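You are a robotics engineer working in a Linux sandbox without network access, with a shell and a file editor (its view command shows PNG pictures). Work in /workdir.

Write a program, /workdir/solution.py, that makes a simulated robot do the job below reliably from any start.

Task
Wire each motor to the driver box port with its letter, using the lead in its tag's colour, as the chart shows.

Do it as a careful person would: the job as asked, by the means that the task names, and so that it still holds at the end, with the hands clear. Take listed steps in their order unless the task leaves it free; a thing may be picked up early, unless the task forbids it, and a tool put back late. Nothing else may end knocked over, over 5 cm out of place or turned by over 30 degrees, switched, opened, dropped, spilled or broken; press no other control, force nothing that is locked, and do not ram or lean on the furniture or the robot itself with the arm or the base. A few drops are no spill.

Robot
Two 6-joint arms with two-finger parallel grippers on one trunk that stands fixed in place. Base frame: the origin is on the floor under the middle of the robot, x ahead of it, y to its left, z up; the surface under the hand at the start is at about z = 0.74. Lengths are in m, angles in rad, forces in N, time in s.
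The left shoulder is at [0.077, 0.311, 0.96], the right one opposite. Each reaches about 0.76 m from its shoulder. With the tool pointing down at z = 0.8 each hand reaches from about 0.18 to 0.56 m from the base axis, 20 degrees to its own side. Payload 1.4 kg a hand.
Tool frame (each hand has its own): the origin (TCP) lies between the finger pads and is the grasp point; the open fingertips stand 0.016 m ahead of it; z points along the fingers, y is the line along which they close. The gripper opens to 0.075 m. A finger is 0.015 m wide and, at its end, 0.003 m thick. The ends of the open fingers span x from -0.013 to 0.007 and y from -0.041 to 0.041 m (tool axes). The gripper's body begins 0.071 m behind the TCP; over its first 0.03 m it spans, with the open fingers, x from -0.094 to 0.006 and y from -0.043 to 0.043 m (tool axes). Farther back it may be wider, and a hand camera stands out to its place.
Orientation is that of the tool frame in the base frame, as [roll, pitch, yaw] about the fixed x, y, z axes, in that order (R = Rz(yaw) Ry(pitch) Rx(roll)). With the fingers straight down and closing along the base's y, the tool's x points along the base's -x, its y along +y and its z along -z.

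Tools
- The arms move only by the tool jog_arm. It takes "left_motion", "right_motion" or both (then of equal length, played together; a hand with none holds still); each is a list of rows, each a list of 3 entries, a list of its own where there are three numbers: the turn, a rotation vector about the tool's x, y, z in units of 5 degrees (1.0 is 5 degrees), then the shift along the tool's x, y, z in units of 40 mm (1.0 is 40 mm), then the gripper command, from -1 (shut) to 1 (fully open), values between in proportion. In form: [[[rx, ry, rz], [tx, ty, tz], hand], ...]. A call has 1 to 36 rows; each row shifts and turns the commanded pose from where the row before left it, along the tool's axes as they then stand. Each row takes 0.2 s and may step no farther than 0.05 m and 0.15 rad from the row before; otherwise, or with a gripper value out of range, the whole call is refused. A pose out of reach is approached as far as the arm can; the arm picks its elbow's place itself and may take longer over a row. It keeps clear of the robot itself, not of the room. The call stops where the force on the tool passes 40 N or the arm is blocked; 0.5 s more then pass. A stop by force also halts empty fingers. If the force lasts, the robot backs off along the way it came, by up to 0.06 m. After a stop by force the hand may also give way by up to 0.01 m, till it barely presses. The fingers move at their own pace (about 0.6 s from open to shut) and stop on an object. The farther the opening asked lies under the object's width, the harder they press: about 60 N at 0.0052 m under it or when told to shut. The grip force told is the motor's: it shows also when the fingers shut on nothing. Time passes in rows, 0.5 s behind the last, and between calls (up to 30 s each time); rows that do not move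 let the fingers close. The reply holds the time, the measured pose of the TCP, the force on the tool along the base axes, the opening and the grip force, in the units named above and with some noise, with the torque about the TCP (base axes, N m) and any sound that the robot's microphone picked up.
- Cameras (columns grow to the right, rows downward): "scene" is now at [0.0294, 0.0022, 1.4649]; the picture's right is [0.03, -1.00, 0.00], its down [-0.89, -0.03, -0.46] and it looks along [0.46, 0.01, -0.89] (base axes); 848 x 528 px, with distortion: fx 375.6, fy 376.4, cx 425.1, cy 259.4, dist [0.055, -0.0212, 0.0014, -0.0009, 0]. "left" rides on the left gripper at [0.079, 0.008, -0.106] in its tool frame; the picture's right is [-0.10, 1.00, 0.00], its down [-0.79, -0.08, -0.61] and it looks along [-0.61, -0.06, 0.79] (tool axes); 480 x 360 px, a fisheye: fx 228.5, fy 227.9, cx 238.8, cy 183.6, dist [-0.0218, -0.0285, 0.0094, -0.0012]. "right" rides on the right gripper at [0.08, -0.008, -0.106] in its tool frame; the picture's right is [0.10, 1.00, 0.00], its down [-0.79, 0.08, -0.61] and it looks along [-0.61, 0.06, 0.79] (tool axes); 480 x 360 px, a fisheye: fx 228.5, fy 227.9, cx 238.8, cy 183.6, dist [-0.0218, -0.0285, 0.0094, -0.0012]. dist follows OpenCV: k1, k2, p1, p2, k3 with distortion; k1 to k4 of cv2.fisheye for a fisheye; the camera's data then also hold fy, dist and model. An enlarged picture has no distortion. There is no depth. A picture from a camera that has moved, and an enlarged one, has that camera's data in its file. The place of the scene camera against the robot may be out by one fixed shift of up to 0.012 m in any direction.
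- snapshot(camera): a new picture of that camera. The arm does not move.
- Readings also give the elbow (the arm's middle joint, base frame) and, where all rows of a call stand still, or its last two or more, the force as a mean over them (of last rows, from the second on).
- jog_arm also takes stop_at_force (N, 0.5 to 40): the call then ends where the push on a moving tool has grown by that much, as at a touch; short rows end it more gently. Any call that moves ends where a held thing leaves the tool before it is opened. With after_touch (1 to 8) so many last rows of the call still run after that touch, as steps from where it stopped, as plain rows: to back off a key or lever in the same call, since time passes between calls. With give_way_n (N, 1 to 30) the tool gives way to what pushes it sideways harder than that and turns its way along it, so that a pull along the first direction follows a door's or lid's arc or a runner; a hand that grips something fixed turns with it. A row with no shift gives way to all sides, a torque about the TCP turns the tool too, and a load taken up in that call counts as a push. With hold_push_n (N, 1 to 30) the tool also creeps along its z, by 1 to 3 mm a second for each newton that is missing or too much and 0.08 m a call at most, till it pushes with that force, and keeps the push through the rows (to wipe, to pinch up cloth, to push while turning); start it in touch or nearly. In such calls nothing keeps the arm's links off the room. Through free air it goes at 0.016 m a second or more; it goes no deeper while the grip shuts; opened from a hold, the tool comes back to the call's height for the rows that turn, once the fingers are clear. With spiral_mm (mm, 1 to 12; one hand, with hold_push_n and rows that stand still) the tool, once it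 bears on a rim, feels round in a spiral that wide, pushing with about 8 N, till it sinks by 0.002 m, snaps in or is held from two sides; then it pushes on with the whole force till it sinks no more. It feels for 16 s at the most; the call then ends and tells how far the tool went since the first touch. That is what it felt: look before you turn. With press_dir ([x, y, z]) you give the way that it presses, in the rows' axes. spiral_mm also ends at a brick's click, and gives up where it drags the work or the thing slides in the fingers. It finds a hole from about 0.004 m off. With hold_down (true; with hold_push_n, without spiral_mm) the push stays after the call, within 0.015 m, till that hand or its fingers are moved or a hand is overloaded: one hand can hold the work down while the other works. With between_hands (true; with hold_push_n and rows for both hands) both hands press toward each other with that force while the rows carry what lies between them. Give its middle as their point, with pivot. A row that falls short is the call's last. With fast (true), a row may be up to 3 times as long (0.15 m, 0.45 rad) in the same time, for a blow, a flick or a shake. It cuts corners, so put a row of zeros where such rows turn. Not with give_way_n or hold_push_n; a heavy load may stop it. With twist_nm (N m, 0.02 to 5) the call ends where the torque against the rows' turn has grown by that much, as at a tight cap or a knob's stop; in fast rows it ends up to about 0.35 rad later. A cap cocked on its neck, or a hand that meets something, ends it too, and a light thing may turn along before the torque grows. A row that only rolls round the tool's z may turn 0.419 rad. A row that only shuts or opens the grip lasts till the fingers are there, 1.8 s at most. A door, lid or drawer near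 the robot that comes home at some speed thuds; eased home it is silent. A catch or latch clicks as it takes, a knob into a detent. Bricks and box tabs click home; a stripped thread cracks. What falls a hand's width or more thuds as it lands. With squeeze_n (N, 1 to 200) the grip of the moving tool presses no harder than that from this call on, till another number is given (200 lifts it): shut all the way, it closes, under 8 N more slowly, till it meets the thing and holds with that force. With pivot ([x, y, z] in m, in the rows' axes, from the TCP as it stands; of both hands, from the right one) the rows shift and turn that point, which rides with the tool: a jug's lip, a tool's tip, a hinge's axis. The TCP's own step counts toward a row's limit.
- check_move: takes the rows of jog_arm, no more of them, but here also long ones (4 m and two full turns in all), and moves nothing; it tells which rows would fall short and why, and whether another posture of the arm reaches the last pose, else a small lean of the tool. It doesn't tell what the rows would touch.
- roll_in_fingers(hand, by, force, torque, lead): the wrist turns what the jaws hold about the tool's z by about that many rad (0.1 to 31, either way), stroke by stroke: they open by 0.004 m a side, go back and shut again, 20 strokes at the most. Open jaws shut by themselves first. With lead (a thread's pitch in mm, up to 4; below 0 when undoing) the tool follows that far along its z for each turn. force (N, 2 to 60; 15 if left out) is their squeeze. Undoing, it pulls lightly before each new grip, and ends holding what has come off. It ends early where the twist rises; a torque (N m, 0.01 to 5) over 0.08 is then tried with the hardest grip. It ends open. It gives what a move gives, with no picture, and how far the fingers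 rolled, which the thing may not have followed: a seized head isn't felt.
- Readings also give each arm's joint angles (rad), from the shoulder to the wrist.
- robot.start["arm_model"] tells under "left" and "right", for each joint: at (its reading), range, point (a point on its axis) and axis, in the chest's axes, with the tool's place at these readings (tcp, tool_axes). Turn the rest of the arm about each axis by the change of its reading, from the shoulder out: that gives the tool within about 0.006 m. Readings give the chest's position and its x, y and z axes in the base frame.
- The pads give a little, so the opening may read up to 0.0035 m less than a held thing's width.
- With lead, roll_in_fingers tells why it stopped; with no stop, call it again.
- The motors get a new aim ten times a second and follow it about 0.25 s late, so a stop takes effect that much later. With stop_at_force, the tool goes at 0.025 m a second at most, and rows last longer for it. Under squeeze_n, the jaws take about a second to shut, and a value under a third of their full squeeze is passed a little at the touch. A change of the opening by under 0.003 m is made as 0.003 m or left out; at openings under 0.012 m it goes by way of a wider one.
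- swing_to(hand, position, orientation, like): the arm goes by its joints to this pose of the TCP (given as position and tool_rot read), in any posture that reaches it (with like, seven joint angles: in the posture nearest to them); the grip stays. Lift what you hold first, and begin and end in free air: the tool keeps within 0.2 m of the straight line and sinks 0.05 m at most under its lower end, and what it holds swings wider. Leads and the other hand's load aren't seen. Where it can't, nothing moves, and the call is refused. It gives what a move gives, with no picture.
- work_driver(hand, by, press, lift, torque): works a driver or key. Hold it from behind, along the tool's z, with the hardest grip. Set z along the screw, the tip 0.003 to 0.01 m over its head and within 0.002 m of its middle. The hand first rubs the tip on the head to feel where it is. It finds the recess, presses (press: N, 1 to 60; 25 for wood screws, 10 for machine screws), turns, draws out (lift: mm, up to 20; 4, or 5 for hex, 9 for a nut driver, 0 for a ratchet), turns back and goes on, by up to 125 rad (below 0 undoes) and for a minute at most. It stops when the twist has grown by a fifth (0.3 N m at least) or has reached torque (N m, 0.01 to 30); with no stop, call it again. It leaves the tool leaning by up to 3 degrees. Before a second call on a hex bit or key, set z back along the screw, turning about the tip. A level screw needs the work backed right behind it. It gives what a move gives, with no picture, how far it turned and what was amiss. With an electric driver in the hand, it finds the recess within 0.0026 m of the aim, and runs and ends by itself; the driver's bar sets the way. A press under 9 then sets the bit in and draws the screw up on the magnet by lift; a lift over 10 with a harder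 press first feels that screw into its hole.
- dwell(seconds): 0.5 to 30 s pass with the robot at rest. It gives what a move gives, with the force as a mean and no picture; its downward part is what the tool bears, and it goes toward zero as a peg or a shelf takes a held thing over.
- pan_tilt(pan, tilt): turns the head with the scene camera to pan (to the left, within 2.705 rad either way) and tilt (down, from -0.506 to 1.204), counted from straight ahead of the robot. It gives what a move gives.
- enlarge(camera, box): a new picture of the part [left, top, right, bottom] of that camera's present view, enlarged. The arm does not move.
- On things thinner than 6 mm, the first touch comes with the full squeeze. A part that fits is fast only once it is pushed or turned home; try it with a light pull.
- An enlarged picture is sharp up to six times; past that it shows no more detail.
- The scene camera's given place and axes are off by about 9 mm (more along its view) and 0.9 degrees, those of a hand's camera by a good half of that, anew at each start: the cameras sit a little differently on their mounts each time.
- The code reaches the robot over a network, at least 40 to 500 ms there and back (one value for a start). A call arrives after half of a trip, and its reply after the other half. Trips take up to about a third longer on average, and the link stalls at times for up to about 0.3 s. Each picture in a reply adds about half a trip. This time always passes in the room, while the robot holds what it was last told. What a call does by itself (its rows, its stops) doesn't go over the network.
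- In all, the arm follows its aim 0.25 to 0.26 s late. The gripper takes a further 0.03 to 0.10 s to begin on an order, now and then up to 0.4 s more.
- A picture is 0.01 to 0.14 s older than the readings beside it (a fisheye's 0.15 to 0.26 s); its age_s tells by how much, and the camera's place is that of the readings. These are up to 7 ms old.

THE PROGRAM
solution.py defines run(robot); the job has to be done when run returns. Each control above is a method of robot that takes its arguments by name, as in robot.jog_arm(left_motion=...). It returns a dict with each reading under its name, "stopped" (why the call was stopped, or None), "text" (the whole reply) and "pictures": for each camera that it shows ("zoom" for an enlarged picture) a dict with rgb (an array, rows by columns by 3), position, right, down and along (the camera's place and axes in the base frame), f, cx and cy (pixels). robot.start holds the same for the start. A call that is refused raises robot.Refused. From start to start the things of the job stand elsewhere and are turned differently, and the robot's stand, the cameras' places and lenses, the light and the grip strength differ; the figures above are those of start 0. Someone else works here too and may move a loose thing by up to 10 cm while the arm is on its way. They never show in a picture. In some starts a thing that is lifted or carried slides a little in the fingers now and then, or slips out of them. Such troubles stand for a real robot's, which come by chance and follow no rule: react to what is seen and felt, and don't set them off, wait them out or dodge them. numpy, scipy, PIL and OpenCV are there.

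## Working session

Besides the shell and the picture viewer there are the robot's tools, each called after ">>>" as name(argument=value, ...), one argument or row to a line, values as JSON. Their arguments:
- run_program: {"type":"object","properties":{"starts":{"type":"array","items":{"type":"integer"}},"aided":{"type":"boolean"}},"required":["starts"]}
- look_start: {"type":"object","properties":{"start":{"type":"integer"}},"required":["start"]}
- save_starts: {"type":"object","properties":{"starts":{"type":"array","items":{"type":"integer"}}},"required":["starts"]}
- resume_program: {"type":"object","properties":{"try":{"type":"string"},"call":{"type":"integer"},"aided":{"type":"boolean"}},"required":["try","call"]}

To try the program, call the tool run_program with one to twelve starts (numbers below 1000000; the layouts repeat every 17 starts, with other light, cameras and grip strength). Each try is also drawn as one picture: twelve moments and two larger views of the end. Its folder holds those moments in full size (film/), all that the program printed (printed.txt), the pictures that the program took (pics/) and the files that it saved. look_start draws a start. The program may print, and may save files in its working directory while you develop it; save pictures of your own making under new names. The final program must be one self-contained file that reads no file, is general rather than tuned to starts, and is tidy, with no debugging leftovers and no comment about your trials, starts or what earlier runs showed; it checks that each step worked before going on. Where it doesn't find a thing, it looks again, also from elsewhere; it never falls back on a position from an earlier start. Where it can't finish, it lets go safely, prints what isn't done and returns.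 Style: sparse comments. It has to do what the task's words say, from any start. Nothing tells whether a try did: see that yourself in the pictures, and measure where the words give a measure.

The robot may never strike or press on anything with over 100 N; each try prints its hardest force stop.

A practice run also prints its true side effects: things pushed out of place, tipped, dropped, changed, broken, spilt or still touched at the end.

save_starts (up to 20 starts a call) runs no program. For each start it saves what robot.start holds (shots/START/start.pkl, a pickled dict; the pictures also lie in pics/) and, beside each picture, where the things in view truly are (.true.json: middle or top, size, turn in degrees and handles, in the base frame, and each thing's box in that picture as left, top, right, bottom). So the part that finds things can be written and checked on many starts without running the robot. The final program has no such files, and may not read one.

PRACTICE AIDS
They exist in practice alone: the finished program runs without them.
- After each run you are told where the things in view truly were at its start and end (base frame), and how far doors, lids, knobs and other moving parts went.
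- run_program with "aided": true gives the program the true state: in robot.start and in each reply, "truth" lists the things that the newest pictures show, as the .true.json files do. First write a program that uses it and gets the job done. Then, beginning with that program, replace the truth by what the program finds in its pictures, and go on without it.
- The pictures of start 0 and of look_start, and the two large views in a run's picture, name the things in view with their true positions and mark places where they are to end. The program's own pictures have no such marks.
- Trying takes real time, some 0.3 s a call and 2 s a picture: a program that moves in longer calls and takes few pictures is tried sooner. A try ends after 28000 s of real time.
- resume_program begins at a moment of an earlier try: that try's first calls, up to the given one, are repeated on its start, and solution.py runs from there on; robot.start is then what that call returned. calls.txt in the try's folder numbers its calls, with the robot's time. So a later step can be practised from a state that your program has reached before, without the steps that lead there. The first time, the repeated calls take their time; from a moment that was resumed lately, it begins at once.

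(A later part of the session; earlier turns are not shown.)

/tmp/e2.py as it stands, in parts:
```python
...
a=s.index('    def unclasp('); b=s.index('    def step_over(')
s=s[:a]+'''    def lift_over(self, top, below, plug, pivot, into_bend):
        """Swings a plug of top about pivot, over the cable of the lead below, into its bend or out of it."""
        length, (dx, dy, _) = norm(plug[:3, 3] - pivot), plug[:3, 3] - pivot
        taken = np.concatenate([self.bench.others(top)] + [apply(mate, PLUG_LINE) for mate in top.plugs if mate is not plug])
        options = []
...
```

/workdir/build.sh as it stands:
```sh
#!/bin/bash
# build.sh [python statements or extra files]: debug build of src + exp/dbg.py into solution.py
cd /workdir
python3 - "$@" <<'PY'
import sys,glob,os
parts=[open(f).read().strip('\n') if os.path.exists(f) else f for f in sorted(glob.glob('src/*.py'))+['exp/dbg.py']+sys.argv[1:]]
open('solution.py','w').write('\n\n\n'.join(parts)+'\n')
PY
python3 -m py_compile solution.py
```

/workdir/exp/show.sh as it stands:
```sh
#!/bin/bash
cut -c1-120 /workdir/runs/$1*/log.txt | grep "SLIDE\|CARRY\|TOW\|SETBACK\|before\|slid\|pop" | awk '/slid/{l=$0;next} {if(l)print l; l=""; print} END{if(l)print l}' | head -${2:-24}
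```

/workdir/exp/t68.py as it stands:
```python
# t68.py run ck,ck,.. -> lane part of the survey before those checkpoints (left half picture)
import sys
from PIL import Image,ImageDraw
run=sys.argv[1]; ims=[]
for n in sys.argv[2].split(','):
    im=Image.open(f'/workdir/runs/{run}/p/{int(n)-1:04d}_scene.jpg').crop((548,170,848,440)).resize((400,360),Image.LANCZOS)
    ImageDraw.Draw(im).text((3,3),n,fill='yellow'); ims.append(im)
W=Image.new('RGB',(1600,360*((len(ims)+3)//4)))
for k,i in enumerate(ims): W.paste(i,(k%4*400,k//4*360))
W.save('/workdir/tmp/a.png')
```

```bash
cd /workdir && exp/show.sh 062
```

```text
[406 453s] SLIDE yellow left [-78.6 155.1   6.5] [ 0.   0.  10.7] [  4.3 -23.6   0. ]
[413 462s]  before TRUE [431. 154. 747.] -80.0 88
[421 469s]  slid [  2.8 -23.    0.3] TRUE [433. 148. 750.] -80.0 90 [-1.9, 2.7, 5.1]
[426 474s] SLIDE yellow left [-76.  149.5   6.5] [0.  0.  9.2] [  3.7 -23.7   0. ]
[434 484s]  before TRUE [433. 149. 747.] -81.0 88
[442 490s]  slid [ -2.  -30.1 -10.5] TRUE [436. 144. 747.] -83.0 88 [0.2, 1.7, 2.5]
[447 495s] SLIDE yellow left [-73.2 145.2   6.5] [0.  0.  7.3] [  3.  -23.8   0. ]
[454 504s]  before TRUE [436. 144. 747.] -83.0 88
[462 510s]  slid [ -6.  -31.  -11.7] TRUE [438. 139. 747.] -86.0 88 [-0.9, 1.2, 1.0]
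[467 515s] SLIDE yellow left [-71.5 139.8   6.5] [0.  0.  4.6] [  1.8 -23.9   0. ]
[474 525s]  before TRUE [438. 139. 747.] -86.0 88
[482 531s]  slid [ -7.  -28.7 -12.7] TRUE [440. 134. 747.] -88.0 88 [-1.3, 2.0, 1.5]
[487 536s] CARRY yellow left 0.14200000000000002 [-69.6 134.7   6.5] [0.  0.  2.4] [-69.6 134.7  55. ] [0.  0.  2.4] [-5
[510 556s] SETBACK the fingers do not get around the yellow plug 
[514 559s] CARRY yellow left 0.14200000000000002 [-66.5 134.4   6.5] [0.  0.  1.9] [-66.5 134.4  55. ] [0.  0.  1.9] [-5
[537 578s] SETBACK the fingers do not get around the yellow plug 
[542 582s] TOW yellow left [-52.8  57.6  16.1] [ 180.    25.  -173.9] [-75.6  54.   39.7] [-164.3   24.6  176.1] [-99.7 
[549 597s]    SAYS ['heard: pop']
```

```bash
cd /workdir; sed -i 's/crop((548,170,848,440))/crop(eval(sys.argv[3]) if len(sys.argv)>3 else (548,170,848,440))/' exp/t68.py; python3 exp/t68.py 062_start517 405,425,446,486 "(480,170,780,440)"; python3 - <<'E'
from PIL import Image,ImageDraw
import glob
A=Image.open('/workdir/tmp/a.png'); W=Image.new('RGB',(1600,760)); W.paste(A,(0,0))
fs=[f for f in sorted(glob.glob('/workdir/runs/062_start517/p/*_left.jpg'))]
for k,f in enumerate([fs[0],fs[2],fs[9],fs[13]]):
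    im=Image.open(f); im.thumbnail((400,400)); ImageDraw.Draw(im).text((3,3),f.split('/')[-1],fill='yellow'); W.paste(im,(k*400,360))
W.save('/workdir/tmp/a.png')
E
grep -n "force\|stopped" runs/062_start517/log.txt | cut -c1-150 | head -5
```

```text
(no output)
```

View /workdir/tmp/a.png

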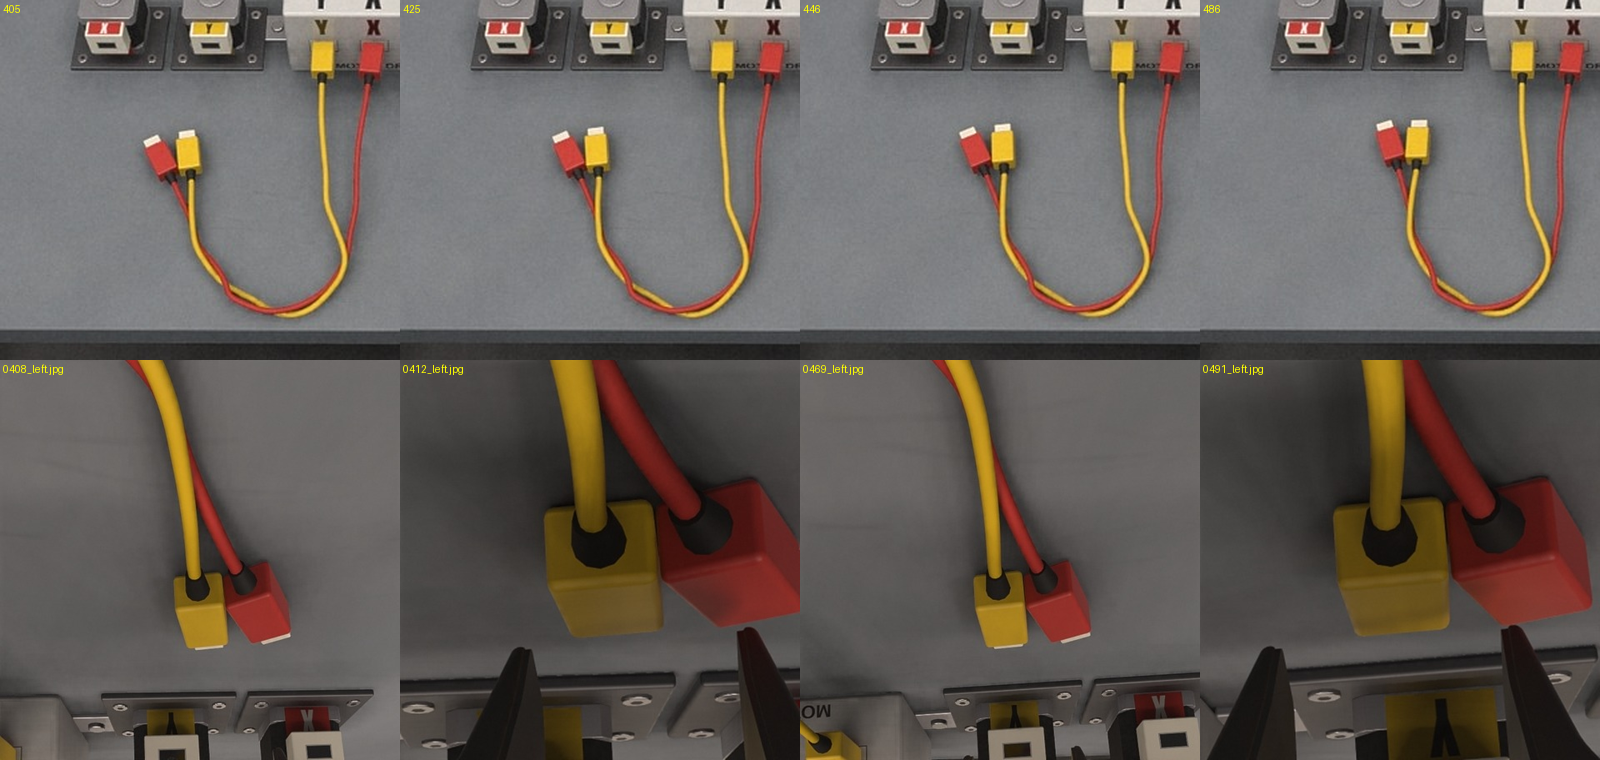

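```bash
cd /workdir && ./build.sh
```

```text
(no output)
```

>>> run_program(
  starts=[1060,1043,1026,1145,1162,1179,1196,1213,1183,1200,1217,1234],
  aided=true,
)

```text
start 1060: the program ran to its end; ended at 568 s after 423 calls; force stops 0; side effects: none; picture: runs/063_start1060/film.png
truly, at the start (base frame, m): red lead middle [0.512, -0.297, 0.744]; red plug middle [0.609, -0.266, 0.746], turned -89.0 degrees; red plug middle [0.613, -0.318, 0.746], turned -85.0 degrees; yellow lead middle [0.446, 0.399, 0.743]; yellow plug middle [0.526, 0.465, 0.746], turned -68.0 degrees; yellow plug middle [0.549, 0.409, 0.746], turned -68.0 degrees; green lead middle [0.484, -0.358, 0.744]; green plug middle [0.556, -0.432, 0.746], turned -119.0 degrees; green plug middle [0.586, -0.379, 0.747], turned -118.0 degrees; blue lead middle [0.558, 0.284, 0.743]; blue plug middle [0.664, 0.265, 0.746], turned -75.0 degrees; blue plug middle [0.649, 0.322, 0.746], turned -75.0 degrees
truly, at the end (base frame, m): red lead middle [0.412, 0.119, 0.759]; red plug middle [0.497, 0.22, 0.776], turned -90.0 degrees; red plug middle [0.497, 0.019, 0.776], turned -91.0 degrees; yellow lead middle [0.4, 0.099, 0.759]; yellow plug middle [0.497, 0.142, 0.776], turned -90.0 degrees; yellow plug middle [0.497, 0.057, 0.776], turned -90.0 degrees; green lead middle [0.4, -0.099, 0.759]; green plug middle [0.497, -0.142, 0.776], turned -90.0 degrees; green plug middle [0.497, -0.057, 0.776], turned -91.0 degrees; blue lead middle [0.412, -0.115, 0.759]; blue plug middle [0.497, -0.22, 0.776], turned -90.0 degrees; blue plug middle [0.497, -0.019, 0.776], turned -89.0 degrees

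start 1043: the program ran to its end; ended at 496 s after 421 calls; force stops 0; side effects: none; picture: runs/063_start1043/film.png
truly, at the start (base frame, m): red lead middle [0.512, -0.297, 0.744]; red plug middle [0.609, -0.266, 0.746], turned -89.0 degrees; red plug middle [0.613, -0.318, 0.746], turned -85.0 degrees; yellow lead middle [0.446, 0.399, 0.743]; yellow plug middle [0.526, 0.465, 0.746], turned -68.0 degrees; yellow plug middle [0.549, 0.409, 0.746], turned -68.0 degrees; green lead middle [0.484, -0.358, 0.744]; green plug middle [0.556, -0.432, 0.746], turned -119.0 degrees; green plug middle [0.586, -0.379, 0.747], turned -118.0 degrees; blue lead middle [0.558, 0.284, 0.743]; blue plug middle [0.664, 0.265, 0.746], turned -75.0 degrees; blue plug middle [0.649, 0.322, 0.746], turned -75.0 degrees
truly, at the end (base frame, m): red lead middle [0.412, 0.119, 0.759]; red plug middle [0.497, 0.22, 0.776], turned -90.0 degrees; red plug middle [0.497, 0.019, 0.776], turned -90.0 degrees; yellow lead middle [0.4, 0.099, 0.759]; yellow plug middle [0.497, 0.142, 0.776], turned -90.0 degrees; yellow plug middle [0.497, 0.057, 0.776], turned -90.0 degrees; green lead middle [0.4, -0.099, 0.758]; green plug middle [0.497, -0.142, 0.775], turned -90.0 degrees; green plug middle [0.497, -0.057, 0.776], turned -90.0 degrees; blue lead middle [0.413, -0.115, 0.759]; blue plug middle [0.497, -0.22, 0.776], turned -90.0 degrees; blue plug middle [0.497, -0.019, 0.776], turned -90.0 degrees

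start 1026: the program ran to its end; ended at 581 s after 460 calls; force stops 0; side effects: none; picture: runs/063_start1026/film.png
truly, at the start (base frame, m): red lead middle [0.512, -0.297, 0.744]; red plug middle [0.609, -0.266, 0.746], turned -89.0 degrees; red plug middle [0.613, -0.318, 0.746], turned -85.0 degrees; yellow lead middle [0.446, 0.399, 0.743]; yellow plug middle [0.526, 0.465, 0.746], turned -68.0 degrees; yellow plug middle [0.549, 0.409, 0.746], turned -68.0 degrees; green lead middle [0.484, -0.358, 0.744]; green plug middle [0.556, -0.432, 0.746], turned -119.0 degrees; green plug middle [0.586, -0.379, 0.747], turned -118.0 degrees; blue lead middle [0.558, 0.284, 0.743]; blue plug middle [0.664, 0.265, 0.746], turned -75.0 degrees; blue plug middle [0.649, 0.322, 0.746], turned -75.0 degrees
truly, at the end (base frame, m): red lead middle [0.412, 0.119, 0.759]; red plug middle [0.497, 0.22, 0.776], turned -90.0 degrees; red plug middle [0.497, 0.019, 0.776], turned -90.0 degrees; yellow lead middle [0.4, 0.1, 0.759]; yellow plug middle [0.497, 0.142, 0.776], turned -90.0 degrees; yellow plug middle [0.497, 0.057, 0.776], turned -90.0 degrees; green lead middle [0.4, -0.099, 0.759]; green plug middle [0.497, -0.142, 0.776], turned -90.0 degrees; green plug middle [0.497, -0.057, 0.775], turned -90.0 degrees; blue lead middle [0.414, -0.114, 0.76]; blue plug middle [0.497, -0.22, 0.776], turned -90.0 degrees; blue plug middle [0.497, -0.019, 0.776], turned -90.0 degrees

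start 1145: the program ran to its end; ended at 588 s after 497 calls; force stops 0; side effects: none; picture: runs/063_start1145/film.png
truly, at the start (base frame, m): red lead middle [0.512, -0.297, 0.744]; red plug middle [0.609, -0.266, 0.746], turned -89.0 degrees; red plug middle [0.613, -0.318, 0.746], turned -85.0 degrees; yellow lead middle [0.446, 0.399, 0.743]; yellow plug middle [0.526, 0.465, 0.746], turned -68.0 degrees; yellow plug middle [0.549, 0.409, 0.746], turned -68.0 degrees; green lead middle [0.484, -0.358, 0.744]; green plug middle [0.556, -0.432, 0.746], turned -119.0 degrees; green plug middle [0.586, -0.379, 0.747], turned -118.0 degrees; blue lead middle [0.558, 0.284, 0.743]; blue plug middle [0.664, 0.265, 0.746], turned -75.0 degrees; blue plug middle [0.649, 0.322, 0.746], turned -75.0 degrees
truly, at the end (base frame, m): red lead middle [0.412, 0.119, 0.759]; red plug middle [0.497, 0.22, 0.776], turned -89.0 degrees; red plug middle [0.497, 0.019, 0.776], turned -90.0 degrees; yellow lead middle [0.4, 0.099, 0.759]; yellow plug middle [0.497, 0.142, 0.776], turned -90.0 degrees; yellow plug middle [0.497, 0.057, 0.776], turned -90.0 degrees; green lead middle [0.4, -0.099, 0.759]; green plug middle [0.497, -0.142, 0.776], turned -90.0 degrees; green plug middle [0.497, -0.057, 0.776], turned -90.0 degrees; blue lead middle [0.414, -0.114, 0.76]; blue plug middle [0.497, -0.22, 0.776], turned -90.0 degrees; blue plug middle [0.497, -0.019, 0.776], turned -90.0 degrees

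start 1162: the program ran to its end; ended at 650 s after 612 calls; force stops 0; side effects: none; picture: runs/063_start1162/film.png
truly, at the start (base frame, m): red lead middle [0.512, -0.297, 0.744]; red plug middle [0.609, -0.266, 0.746], turned -89.0 degrees; red plug middle [0.613, -0.318, 0.746], turned -85.0 degrees; yellow lead middle [0.446, 0.399, 0.743]; yellow plug middle [0.526, 0.465, 0.746], turned -68.0 degrees; yellow plug middle [0.549, 0.409, 0.746], turned -68.0 degrees; green lead middle [0.484, -0.358, 0.744]; green plug middle [0.556, -0.432, 0.746], turned -119.0 degrees; green plug middle [0.586, -0.379, 0.747], turned -118.0 degrees; blue lead middle [0.558, 0.284, 0.743]; blue plug middle [0.664, 0.265, 0.746], turned -75.0 degrees; blue plug middle [0.649, 0.322, 0.746], turned -75.0 degrees
truly, at the end (base frame, m): red lead middle [0.412, 0.119, 0.758]; red plug middle [0.497, 0.22, 0.776], turned -90.0 degrees; red plug middle [0.497, 0.019, 0.776], turned -91.0 degrees; yellow lead middle [0.4, 0.1, 0.759]; yellow plug middle [0.497, 0.142, 0.776], turned -90.0 degrees; yellow plug middle [0.497, 0.057, 0.776], turned -90.0 degrees; green lead middle [0.4, -0.099, 0.759]; green plug middle [0.497, -0.142, 0.776], turned -91.0 degrees; green plug middle [0.497, -0.057, 0.776], turned -90.0 degrees; blue lead middle [0.414, -0.113, 0.76]; blue plug middle [0.497, -0.22, 0.776], turned -91.0 degrees; blue plug middle [0.497, -0.019, 0.776], turned -89.0 degrees
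Trying again: the blue plug is no longer between the fingers
Trying again: the fingers do not get around the blue plug

start 1179: the program ran to its end; ended at 566 s after 427 calls; force stops 0; side effects: none; picture: runs/063_start1179/film.png
truly, at the start (base frame, m): red lead middle [0.512, -0.297, 0.744]; red plug middle [0.609, -0.266, 0.746], turned -89.0 degrees; red plug middle [0.613, -0.318, 0.746], turned -85.0 degrees; yellow lead middle [0.446, 0.399, 0.743]; yellow plug middle [0.526, 0.465, 0.746], turned -68.0 degrees; yellow plug middle [0.549, 0.409, 0.746], turned -68.0 degrees; green lead middle [0.484, -0.358, 0.744]; green plug middle [0.556, -0.432, 0.746], turned -119.0 degrees; green plug middle [0.586, -0.379, 0.747], turned -118.0 degrees; blue lead middle [0.558, 0.284, 0.743]; blue plug middle [0.664, 0.265, 0.746], turned -75.0 degrees; blue plug middle [0.649, 0.322, 0.746], turned -75.0 degrees
truly, at the end (base frame, m): red lead middle [0.412, 0.119, 0.759]; red plug middle [0.497, 0.22, 0.776], turned -90.0 degrees; red plug middle [0.497, 0.019, 0.776], turned -90.0 degrees; yellow lead middle [0.4, 0.099, 0.759]; yellow plug middle [0.497, 0.142, 0.776], turned -90.0 degrees; yellow plug middle [0.497, 0.057, 0.776], turned -90.0 degrees; green lead middle [0.4, -0.099, 0.759]; green plug middle [0.497, -0.142, 0.776], turned -90.0 degrees; green plug middle [0.497, -0.057, 0.776], turned -90.0 degrees; blue lead middle [0.413, -0.114, 0.76]; blue plug middle [0.497, -0.22, 0.776], turned -91.0 degrees; blue plug middle [0.497, -0.019, 0.776], turned -90.0 degrees

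start 1196: the program ran to its end; ended at 646 s after 440 calls; force stops 0; side effects: none; picture: runs/063_start1196/film.png
truly, at the start (base frame, m): red lead middle [0.512, -0.297, 0.744]; red plug middle [0.609, -0.265, 0.746], turned -89.0 degrees; red plug middle [0.613, -0.318, 0.746], turned -85.0 degrees; yellow lead middle [0.446, 0.4, 0.743]; yellow plug middle [0.526, 0.465, 0.746], turned -68.0 degrees; yellow plug middle [0.549, 0.409, 0.746], turned -68.0 degrees; green lead middle [0.484, -0.358, 0.744]; green plug middle [0.556, -0.432, 0.746], turned -119.0 degrees; green plug middle [0.586, -0.379, 0.747], turned -118.0 degrees; blue lead middle [0.558, 0.285, 0.743]; blue plug middle [0.664, 0.265, 0.746], turned -75.0 degrees; blue plug middle [0.649, 0.323, 0.746], turned -75.0 degrees
truly, at the end (base frame, m): red lead middle [0.412, 0.119, 0.759]; red plug middle [0.497, 0.22, 0.776], turned -90.0 degrees; red plug middle [0.497, 0.019, 0.776], turned -90.0 degrees; yellow lead middle [0.4, 0.099, 0.759]; yellow plug middle [0.497, 0.142, 0.776], turned -90.0 degrees; yellow plug middle [0.497, 0.057, 0.776], turned -90.0 degrees; green lead middle [0.4, -0.099, 0.759]; green plug middle [0.497, -0.142, 0.776], turned -90.0 degrees; green plug middle [0.497, -0.057, 0.776], turned -90.0 degrees; blue lead middle [0.413, -0.114, 0.76]; blue plug middle [0.497, -0.22, 0.776], turned -90.0 degrees; blue plug middle [0.497, -0.019, 0.776], turned -90.0 degrees

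start 1213: the program ran to its end; ended at 582 s after 433 calls; force stops 0; side effects: none; picture: runs/063_start1213/film.png
truly, at the start (base frame, m): red lead middle [0.512, -0.297, 0.744]; red plug middle [0.609, -0.266, 0.746], turned -89.0 degrees; red plug middle [0.613, -0.318, 0.746], turned -85.0 degrees; yellow lead middle [0.446, 0.399, 0.743]; yellow plug middle [0.526, 0.465, 0.746], turned -68.0 degrees; yellow plug middle [0.549, 0.409, 0.746], turned -68.0 degrees; green lead middle [0.484, -0.358, 0.744]; green plug middle [0.556, -0.432, 0.746], turned -119.0 degrees; green plug middle [0.586, -0.379, 0.747], turned -118.0 degrees; blue lead middle [0.558, 0.284, 0.743]; blue plug middle [0.664, 0.265, 0.746], turned -75.0 degrees; blue plug middle [0.649, 0.322, 0.746], turned -75.0 degrees
truly, at the end (base frame, m): red lead middle [0.412, 0.119, 0.758]; red plug middle [0.497, 0.22, 0.776], turned -90.0 degrees; red plug middle [0.497, 0.019, 0.776], turned -91.0 degrees; yellow lead middle [0.4, 0.099, 0.759]; yellow plug middle [0.497, 0.142, 0.776], turned -90.0 degrees; yellow plug middle [0.497, 0.057, 0.776], turned -90.0 degrees; green lead middle [0.4, -0.099, 0.759]; green plug middle [0.497, -0.142, 0.776], turned -90.0 degrees; green plug middle [0.497, -0.057, 0.776], turned -90.0 degrees; blue lead middle [0.412, -0.115, 0.759]; blue plug middle [0.497, -0.22, 0.776], turned -90.0 degrees; blue plug middle [0.497, -0.019, 0.776], turned -90.0 degrees

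start 1183: the program ran to its end; ended at 740 s after 527 calls; force stops 0; side effects: none; picture: runs/063_start1183/film.png
truly, at the start (base frame, m): red lead middle [0.567, -0.348, 0.743]; red plug middle [0.663, -0.306, 0.746], turned -119.0 degrees; red plug middle [0.633, -0.358, 0.746], turned -119.0 degrees; yellow lead middle [0.41, 0.277, 0.743]; yellow plug middle [0.493, 0.341, 0.746], turned -70.0 degrees; yellow plug middle [0.514, 0.284, 0.746], turned -70.0 degrees; green lead middle [0.464, -0.456, 0.743]; green plug middle [0.522, -0.541, 0.746], turned -129.0 degrees; green plug middle [0.56, -0.494, 0.746], turned -129.0 degrees; blue lead middle [0.511, 0.161, 0.744]; blue plug middle [0.563, 0.072, 0.746], turned -88.0 degrees; blue plug middle [0.561, 0.132, 0.746], turned -88.0 degrees
truly, at the end (base frame, m): red lead middle [0.368, 0.005, 0.759]; red plug middle [0.447, 0.12, 0.776], turned -90.0 degrees; red plug middle [0.447, -0.081, 0.776], turned -91.0 degrees; yellow lead middle [0.35, 0.002, 0.759]; yellow plug middle [0.447, 0.042, 0.776], turned -90.0 degrees; yellow plug middle [0.447, -0.043, 0.776], turned -90.0 degrees; green lead middle [0.35, -0.201, 0.759]; green plug middle [0.447, -0.242, 0.776], turned -90.0 degrees; green plug middle [0.446, -0.157, 0.776], turned -89.0 degrees; blue lead middle [0.376, -0.2, 0.76]; blue plug middle [0.447, -0.32, 0.776], turned -90.0 degrees; blue plug middle [0.447, -0.119, 0.776], turned -90.0 degrees
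Trying again: the yellow plug is held badly

start 1200: the program ran to its end; ended at 606 s after 485 calls; force stops 0; side effects: none; picture: runs/063_start1200/film.png
truly, at the start (base frame, m): red lead middle [0.567, -0.348, 0.743]; red plug middle [0.663, -0.306, 0.746], turned -119.0 degrees; red plug middle [0.633, -0.358, 0.746], turned -119.0 degrees; yellow lead middle [0.41, 0.277, 0.743]; yellow plug middle [0.493, 0.341, 0.746], turned -70.0 degrees; yellow plug middle [0.514, 0.284, 0.746], turned -70.0 degrees; green lead middle [0.464, -0.456, 0.743]; green plug middle [0.522, -0.541, 0.746], turned -129.0 degrees; green plug middle [0.56, -0.494, 0.746], turned -129.0 degrees; blue lead middle [0.511, 0.161, 0.744]; blue plug middle [0.563, 0.072, 0.746], turned -88.0 degrees; blue plug middle [0.561, 0.132, 0.746], turned -88.0 degrees
truly, at the end (base frame, m): red lead middle [0.368, 0.005, 0.759]; red plug middle [0.447, 0.12, 0.776], turned -90.0 degrees; red plug middle [0.447, -0.081, 0.776], turned -90.0 degrees; yellow lead middle [0.35, -0.002, 0.759]; yellow plug middle [0.447, 0.042, 0.776], turned -90.0 degrees; yellow plug middle [0.447, -0.043, 0.776], turned -90.0 degrees; green lead middle [0.35, -0.201, 0.759]; green plug middle [0.447, -0.242, 0.776], turned -90.0 degrees; green plug middle [0.447, -0.157, 0.776], turned -90.0 degrees; blue lead middle [0.376, -0.199, 0.76]; blue plug middle [0.446, -0.32, 0.776], turned -91.0 degrees; blue plug middle [0.447, -0.119, 0.776], turned -90.0 degrees

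start 1217: the program ran to its end; ended at 768 s after 461 calls; force stops 0; side effects: none; picture: runs/063_start1217/film.png
truly, at the start (base frame, m): red lead middle [0.567, -0.348, 0.743]; red plug middle [0.663, -0.306, 0.746], turned -119.0 degrees; red plug middle [0.633, -0.358, 0.746], turned -119.0 degrees; yellow lead middle [0.41, 0.277, 0.743]; yellow plug middle [0.493, 0.341, 0.746], turned -70.0 degrees; yellow plug middle [0.514, 0.284, 0.746], turned -70.0 degrees; green lead middle [0.464, -0.456, 0.743]; green plug middle [0.522, -0.541, 0.746], turned -129.0 degrees; green plug middle [0.56, -0.494, 0.746], turned -129.0 degrees; blue lead middle [0.511, 0.161, 0.744]; blue plug middle [0.563, 0.072, 0.746], turned -88.0 degrees; blue plug middle [0.561, 0.132, 0.746], turned -88.0 degrees
truly, at the end (base frame, m): red lead middle [0.368, 0.005, 0.759]; red plug middle [0.447, 0.12, 0.776], turned -90.0 degrees; red plug middle [0.447, -0.081, 0.776], turned -91.0 degrees; yellow lead middle [0.35, 0.001, 0.758]; yellow plug middle [0.447, 0.042, 0.776], turned -90.0 degrees; yellow plug middle [0.447, -0.043, 0.775], turned -90.0 degrees; green lead middle [0.35, -0.201, 0.759]; green plug middle [0.447, -0.242, 0.776], turned -90.0 degrees; green plug middle [0.446, -0.157, 0.776], turned -90.0 degrees; blue lead middle [0.376, -0.199, 0.76]; blue plug middle [0.447, -0.32, 0.776], turned -90.0 degrees; blue plug middle [0.447, -0.119, 0.776], turned -90.0 degrees

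start 1234: the program ran to its end; ended at 612 s after 489 calls; force stops 0; side effects: none; picture: runs/063_start1234/film.png
truly, at the start (base frame, m): red lead middle [0.567, -0.348, 0.743]; red plug middle [0.663, -0.306, 0.746], turned -119.0 degrees; red plug middle [0.633, -0.358, 0.746], turned -119.0 degrees; yellow lead middle [0.41, 0.277, 0.743]; yellow plug middle [0.493, 0.341, 0.746], turned -70.0 degrees; yellow plug middle [0.514, 0.284, 0.746], turned -70.0 degrees; green lead middle [0.464, -0.456, 0.743]; green plug middle [0.522, -0.541, 0.746], turned -129.0 degrees; green plug middle [0.56, -0.494, 0.746], turned -129.0 degrees; blue lead middle [0.511, 0.161, 0.744]; blue plug middle [0.563, 0.072, 0.746], turned -88.0 degrees; blue plug middle [0.561, 0.132, 0.746], turned -88.0 degrees
truly, at the end (base frame, m): red lead middle [0.368, 0.005, 0.759]; red plug middle [0.447, 0.12, 0.776], turned -90.0 degrees; red plug middle [0.447, -0.081, 0.776], turned -90.0 degrees; yellow lead middle [0.35, 0.001, 0.759]; yellow plug middle [0.447, 0.042, 0.776], turned -90.0 degrees; yellow plug middle [0.447, -0.043, 0.776], turned -90.0 degrees; green lead middle [0.35, -0.201, 0.759]; green plug middle [0.447, -0.242, 0.776], turned -90.0 degrees; green plug middle [0.446, -0.157, 0.776], turned -90.0 degrees; blue lead middle [0.376, -0.198, 0.759]; blue plug middle [0.446, -0.32, 0.776], turned -91.0 degrees; blue plug middle [0.447, -0.119, 0.776], turned -90.0 degrees
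```

```bash
cd /workdir && cat exp/seq.py | head -30
```

```text
import glob,re,sys
for d in [d for a in sys.argv[1:] for d in sorted(glob.glob(f'/workdir/runs/{a}*/log.txt'))]:
    s=int(re.search(r'start(\d+)',d)[1]); out=[]
    for l in open(d):
        m=re.search(r'(TOW|CARRY) (\w+) \w+ (\S+)',l)
        if m: out.append(m[2][0]+('t' if m[1]=='TOW' else 'l' if m[3]=='None' else 'P'))
        elif 'SETBACK' in l and out: out[-1]+='!'
        elif 'draw out' in l: out[-1]+='d'
    print(s,'L%d'%(s%17),' '.join(out))
```

```bash
cd /workdir; cp -r src tmp/src_063; sed -i "s/(TOW|CARRY)/(TOW|CARRY|SLIDE)/; s/('t' if m\[1\]=='TOW' else/('S' if m[1]=='SLIDE' else 't' if m[1]=='TOW' else/" exp/seq.py; python3 exp/seq.py 063; exp/show.sh 063_start1162 40 | sed -n 8,34p
```

```text
1026 L6 gl gt rl rl rl rP bt bl bS bP bP rP yP yP gP gP
1043 L6 gl gt rl rl rl rP bt bl bP bP rP yP yP gP gP
1060 L6 gl gt rl rl rl rP bt bl bP bP rP yP yP gP gP
1145 L6 gl gt rl rl rl rP bt bt bl bS bP bP rP yP yP gP gP
1162 L6 gl gt rl rl rl rP bt bt bl! bl bS bS bS bS bP! bP bP rP yP yP gP gP
1179 L6 gl gt rl rl rl rP bt bl bP bP rP yP yP gP gP
1183 L10 gt rt rt rt rl rt rP yt bt bt bl bt bld bP bP rP yP! yP yP gP gP
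1196 L6 gl gt rl rl rl rP bt bl bP bP rP yP yP gP gP
1200 L10 gt rt rt rt rl rt rP yt bt bt bt bl bt bP bP rP yP yP gP gP
1213 L6 gl gt rl rl rl rP bt bl bP bP rP yP yP gP gP
1217 L10 gt rt rt rl rt rP yt bt bt yt bl bP bP rP yP yP gP gP
1234 L10 gt rt rt rt rl rP yt bt bt bt bt bl bt bP bP rP yP yP gP gP
[153 185s] TOW blue left [-135.4  294.4   16. ] [-180.    15.  -144.5] [-146.7  310.    63.2] [ 172.3    2.9 -150.8] [-1
[166 205s] CARRY blue left None [ 10.9 303.    6.5] [ 0.   0.  12.7] [ 10.9 303.   55. ] [ 0.   0.  12.7] [-10.3 303.   
[180 218s] SETBACK the blue plug is no longer between the fingers 
[184 222s] CARRY blue left None [  4.9 306.    6.5] [ 0.   0.  13.6] [  4.9 306.   55. ] [ 0.   0.  13.6] [-14.6 306.   
[205 247s] SLIDE blue left [-52.4  89.1   6.5] [ 0.   0.  19.9] [-8.2 22.5  0. ]
[214 260s]  before TRUE [457.  89. 746.] -70.0 90
[222 266s]  slid [-20.6  40.1  -9.5] TRUE [457.  91. 746.] -69.0 90 [2.1, -0.9, 1.0]
[227 271s] SLIDE blue left [-52.8  91.    6.5] [ 0.   0.  20.3] [-8.4 22.5  0. ]
[235 283s]  before TRUE [457.  91. 746.] -69.0 90
[242 289s]  slid [-16.7  28.7  -4.2] TRUE [457.  92. 746.] -69.0 90 [1.9, -1.3, 1.1]
[247 294s] SLIDE blue left [-53.   92.6   6.5] [ 0.   0.  20.9] [-8.6 22.4  0. ]
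[254 305s]  before TRUE [457.  92. 746.] -69.0 90
[261 310s]  slid [-19.8  31.9  -5.2] TRUE [456.  95. 746.] -67.0 90 [-2.0, 0.8, 2.5]
[266 315s] SLIDE blue left [-54.   94.9   6.5] [ 0.   0.  21.9] [-9.  22.2  0. ]
[273 326s]  before TRUE [456.  95. 746.] -67.0 90
[280 332s]  slid [-8.6 22.6  2.4] TRUE [454.  99. 749.] -67.0 90 [1.8, -1.9, 1.6]
[285 337s] CARRY blue left -0.019 [-54.3  96.1   6.5] [ 0.   0.  22.6] [-54.3  96.1  55. ] [ 0.   0.  22.6] [-80.   1.  
[308 358s] SETBACK the fingers do not get around the blue plug 
[312 361s] CARRY blue left -0.019 [-54.2  96.1   6.5] [ 0.   0.  22.5] [-54.2  96.1  55. ] [ 0.   0.  22.5] [-80.   1.  
[363 407s] CARRY blue right -0.22 [-21.2 -73.1   6.5] [ 0.   0.  -9.4] [-21.2 -73.1  55. ] [ 0.   0.  -9.4] [ -80. -200.
[396 441s] CARRY red left 0.22 [-27.   74.6   6.5] [ 0.   0.  11.4] [-27.   74.6  55. ] [ 0.   0.  11.4] [-80. 200.  55.
[451 488s] CARRY yellow left 0.057 [ 38.8 409.8   6.5] [ 0.   0.  22.7] [ 38.8 409.8  55. ] [ 0.   0.  22.7] [  9.2 409.
[492 528s] CARRY yellow left 0.14200000000000002 [-116.8  249.     6.5] [ 0.   0.  64.7] [-116.8  249.    55. ] [ 0.   0
[534 569s] CARRY green right -0.057 [-104.4 -331.5    6.5] [ 0.   0.  62.3] [-104.4 -331.5   55. ] [ 0.   0.  62.3] [-80
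[576 613s] CARRY green right -0.14200000000000002 [-109.1 -246.2    6.5] [  0.    0.  -63.1] [-109.1 -246.2   55. ] [  0
```

```bash
cd /workdir && awk -F'[[ ]' '$2>=205 && $2<=242' runs/063_start1162/log.txt | cut -c1-130 | grep -v "short\|plug blue"; exp/show.sh 063_start1026 40 | grep -A2 SLIDE;  exp/show.sh 063_start1145 40 | grep -A2 SLIDE; python3 - <<'E'
from PIL import Image,ImageDraw
import glob
fs=[f for f in sorted(glob.glob('/workdir/runs/063_start1162/p/*_left.jpg')) if 205<int(f.split('/')[-1][:4])<340]
fs=[fs[k] for k in (0,2,5,8,11,13,15,-4)]
W=Image.new('RGB',(1600,800))
for k,f in enumerate(fs):
    im=Image.open(f); im.thumbnail((400,400)); ImageDraw.Draw(im).text((3,3),f.split('/')[-1],fill='yellow'); W.paste(im,(k%4*400,k//4*400))
W.save('/workdir/tmp/a.png')
E
```

```text
[205 247s] SLIDE blue left [-52.4  89.1   6.5] [ 0.   0.  19.9] [-8.2 22.5  0. ]
[207 254s]  seen [-2.2 -3.7  3.1] [-1.7  0.8  1.3] 1.00 0.93
[209 255s]  plug 1.00 0.93 [-1.5  1.6 21.4] miss [ 1.5 -1.4 18.8]
[213 258s]  plug 0.99 0.94 [-1.3  1.2 21.4] miss [-1.7  0.  -1.4]
[214 260s]  before TRUE [457.  89. 746.] -70.0 90
[215 261s]  slid [-1.2 -1.   2. ] TRUE [457.  89. 746.] -70.0 90 [-0.5, -0.4, 7.6]
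[216 262s]  slid [-0.3  1.5  2.4] TRUE [457.  89. 746.] -70.0 90 [0.2, -1.7, 6.0]
[217 263s]  slid [-0.6  2.2  2.7] TRUE [457.  89. 746.] -70.0 90 [2.5, -4.3, 4.2]
[218 263s]  slid [-0.7  2.9  2.6] TRUE [457.  89. 746.] -70.0 90 [0.4, -3.6, 4.6]
[219 264s]  slid [-0.7  3.8  3.2] TRUE [457.  89. 746.] -70.0 90 [2.5, -4.6, 3.5]
[220 265s]  slid [-2.6 10.5  3.9] TRUE [457.  91. 747.] -69.0 90 [3.0, -3.7, 2.3]
[221 266s]  slid [-5.3 18.4  3.6] TRUE [456.  94. 749.] -69.0 90 [0.9, -2.2, 5.7]
[222 266s]  slid [-20.6  40.1  -9.5] TRUE [457.  91. 746.] -69.0 90 [2.1, -0.9, 1.0]
[226 271s] CHECKPOINT 226 
[227 271s] SLIDE blue left [-52.8  91.    6.5] [ 0.   0.  20.3] [-8.4 22.5  0. ]
[229 277s]  seen [-0.8 -3.2  2.1] [-1.5  0.7  1.8] 1.00 0.93
[231 279s]  plug 1.00 0.93 [-1.7  1.2 22.3] miss [-0.  -1.8 17.9]
[234 281s]  plug 1.00 0.90 [-2.   0.9 22.1] miss [ 0.6 -1.  -0.4]
[235 283s]  before TRUE [457.  91. 746.] -69.0 90
[236 284s]  slid [-2.2  0.   1.7] TRUE [457.  91. 746.] -69.0 90 [3.4, -4.5, 5.8]
[237 285s]  slid [-1.6  1.8  2.2] TRUE [457.  91. 746.] -69.0 90 [2.0, -3.6, 5.0]
[238 286s]  slid [-1.7  2.6  2.4] TRUE [457.  91. 746.] -69.0 90 [1.7, -4.7, 4.8]
[239 286s]  slid [-1.8  3.4  2.3] TRUE [457.  91. 746.] -69.0 90 [0.9, -4.8, 4.4]
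[240 287s]  slid [-2.2  5.4  2.9] TRUE [457.  91. 746.] -69.0 90 [1.5, -3.8, 3.6]
[241 288s]  slid [-4.7 12.9  3.2] TRUE [457.  93. 747.] -68.0 90 [2.5, -2.9, 3.7]
[242 289s]  slid [-16.7  28.7  -4.2] TRUE [457.  92. 746.] -69.0 90 [1.9, -1.3, 1.1]
[175 237s] SLIDE blue left [-51.2  91.5   6.5] [ 0.   0.  15.7] [-6.2 23.2  0. ]
[182 250s]  before TRUE [459.  91. 746.] -74.0 90
[190 257s]  slid [-5.7 23.5  2.6] TRUE [455. 107. 746.] -67.0 90 [1.1, -2.9, 5.0]
[184 246s] SLIDE blue right [-50.2  98.4   6.5] [ 0.   0.  18.4] [-7.2 22.9  0. ]
[191 259s]  before TRUE [459.  98. 746.] -71.0 90
[199 266s]  slid [-3.3 16.5  0.4] TRUE [460. 109. 746.] -70.0 90 [-2.5, -5.4, 7.9]
```

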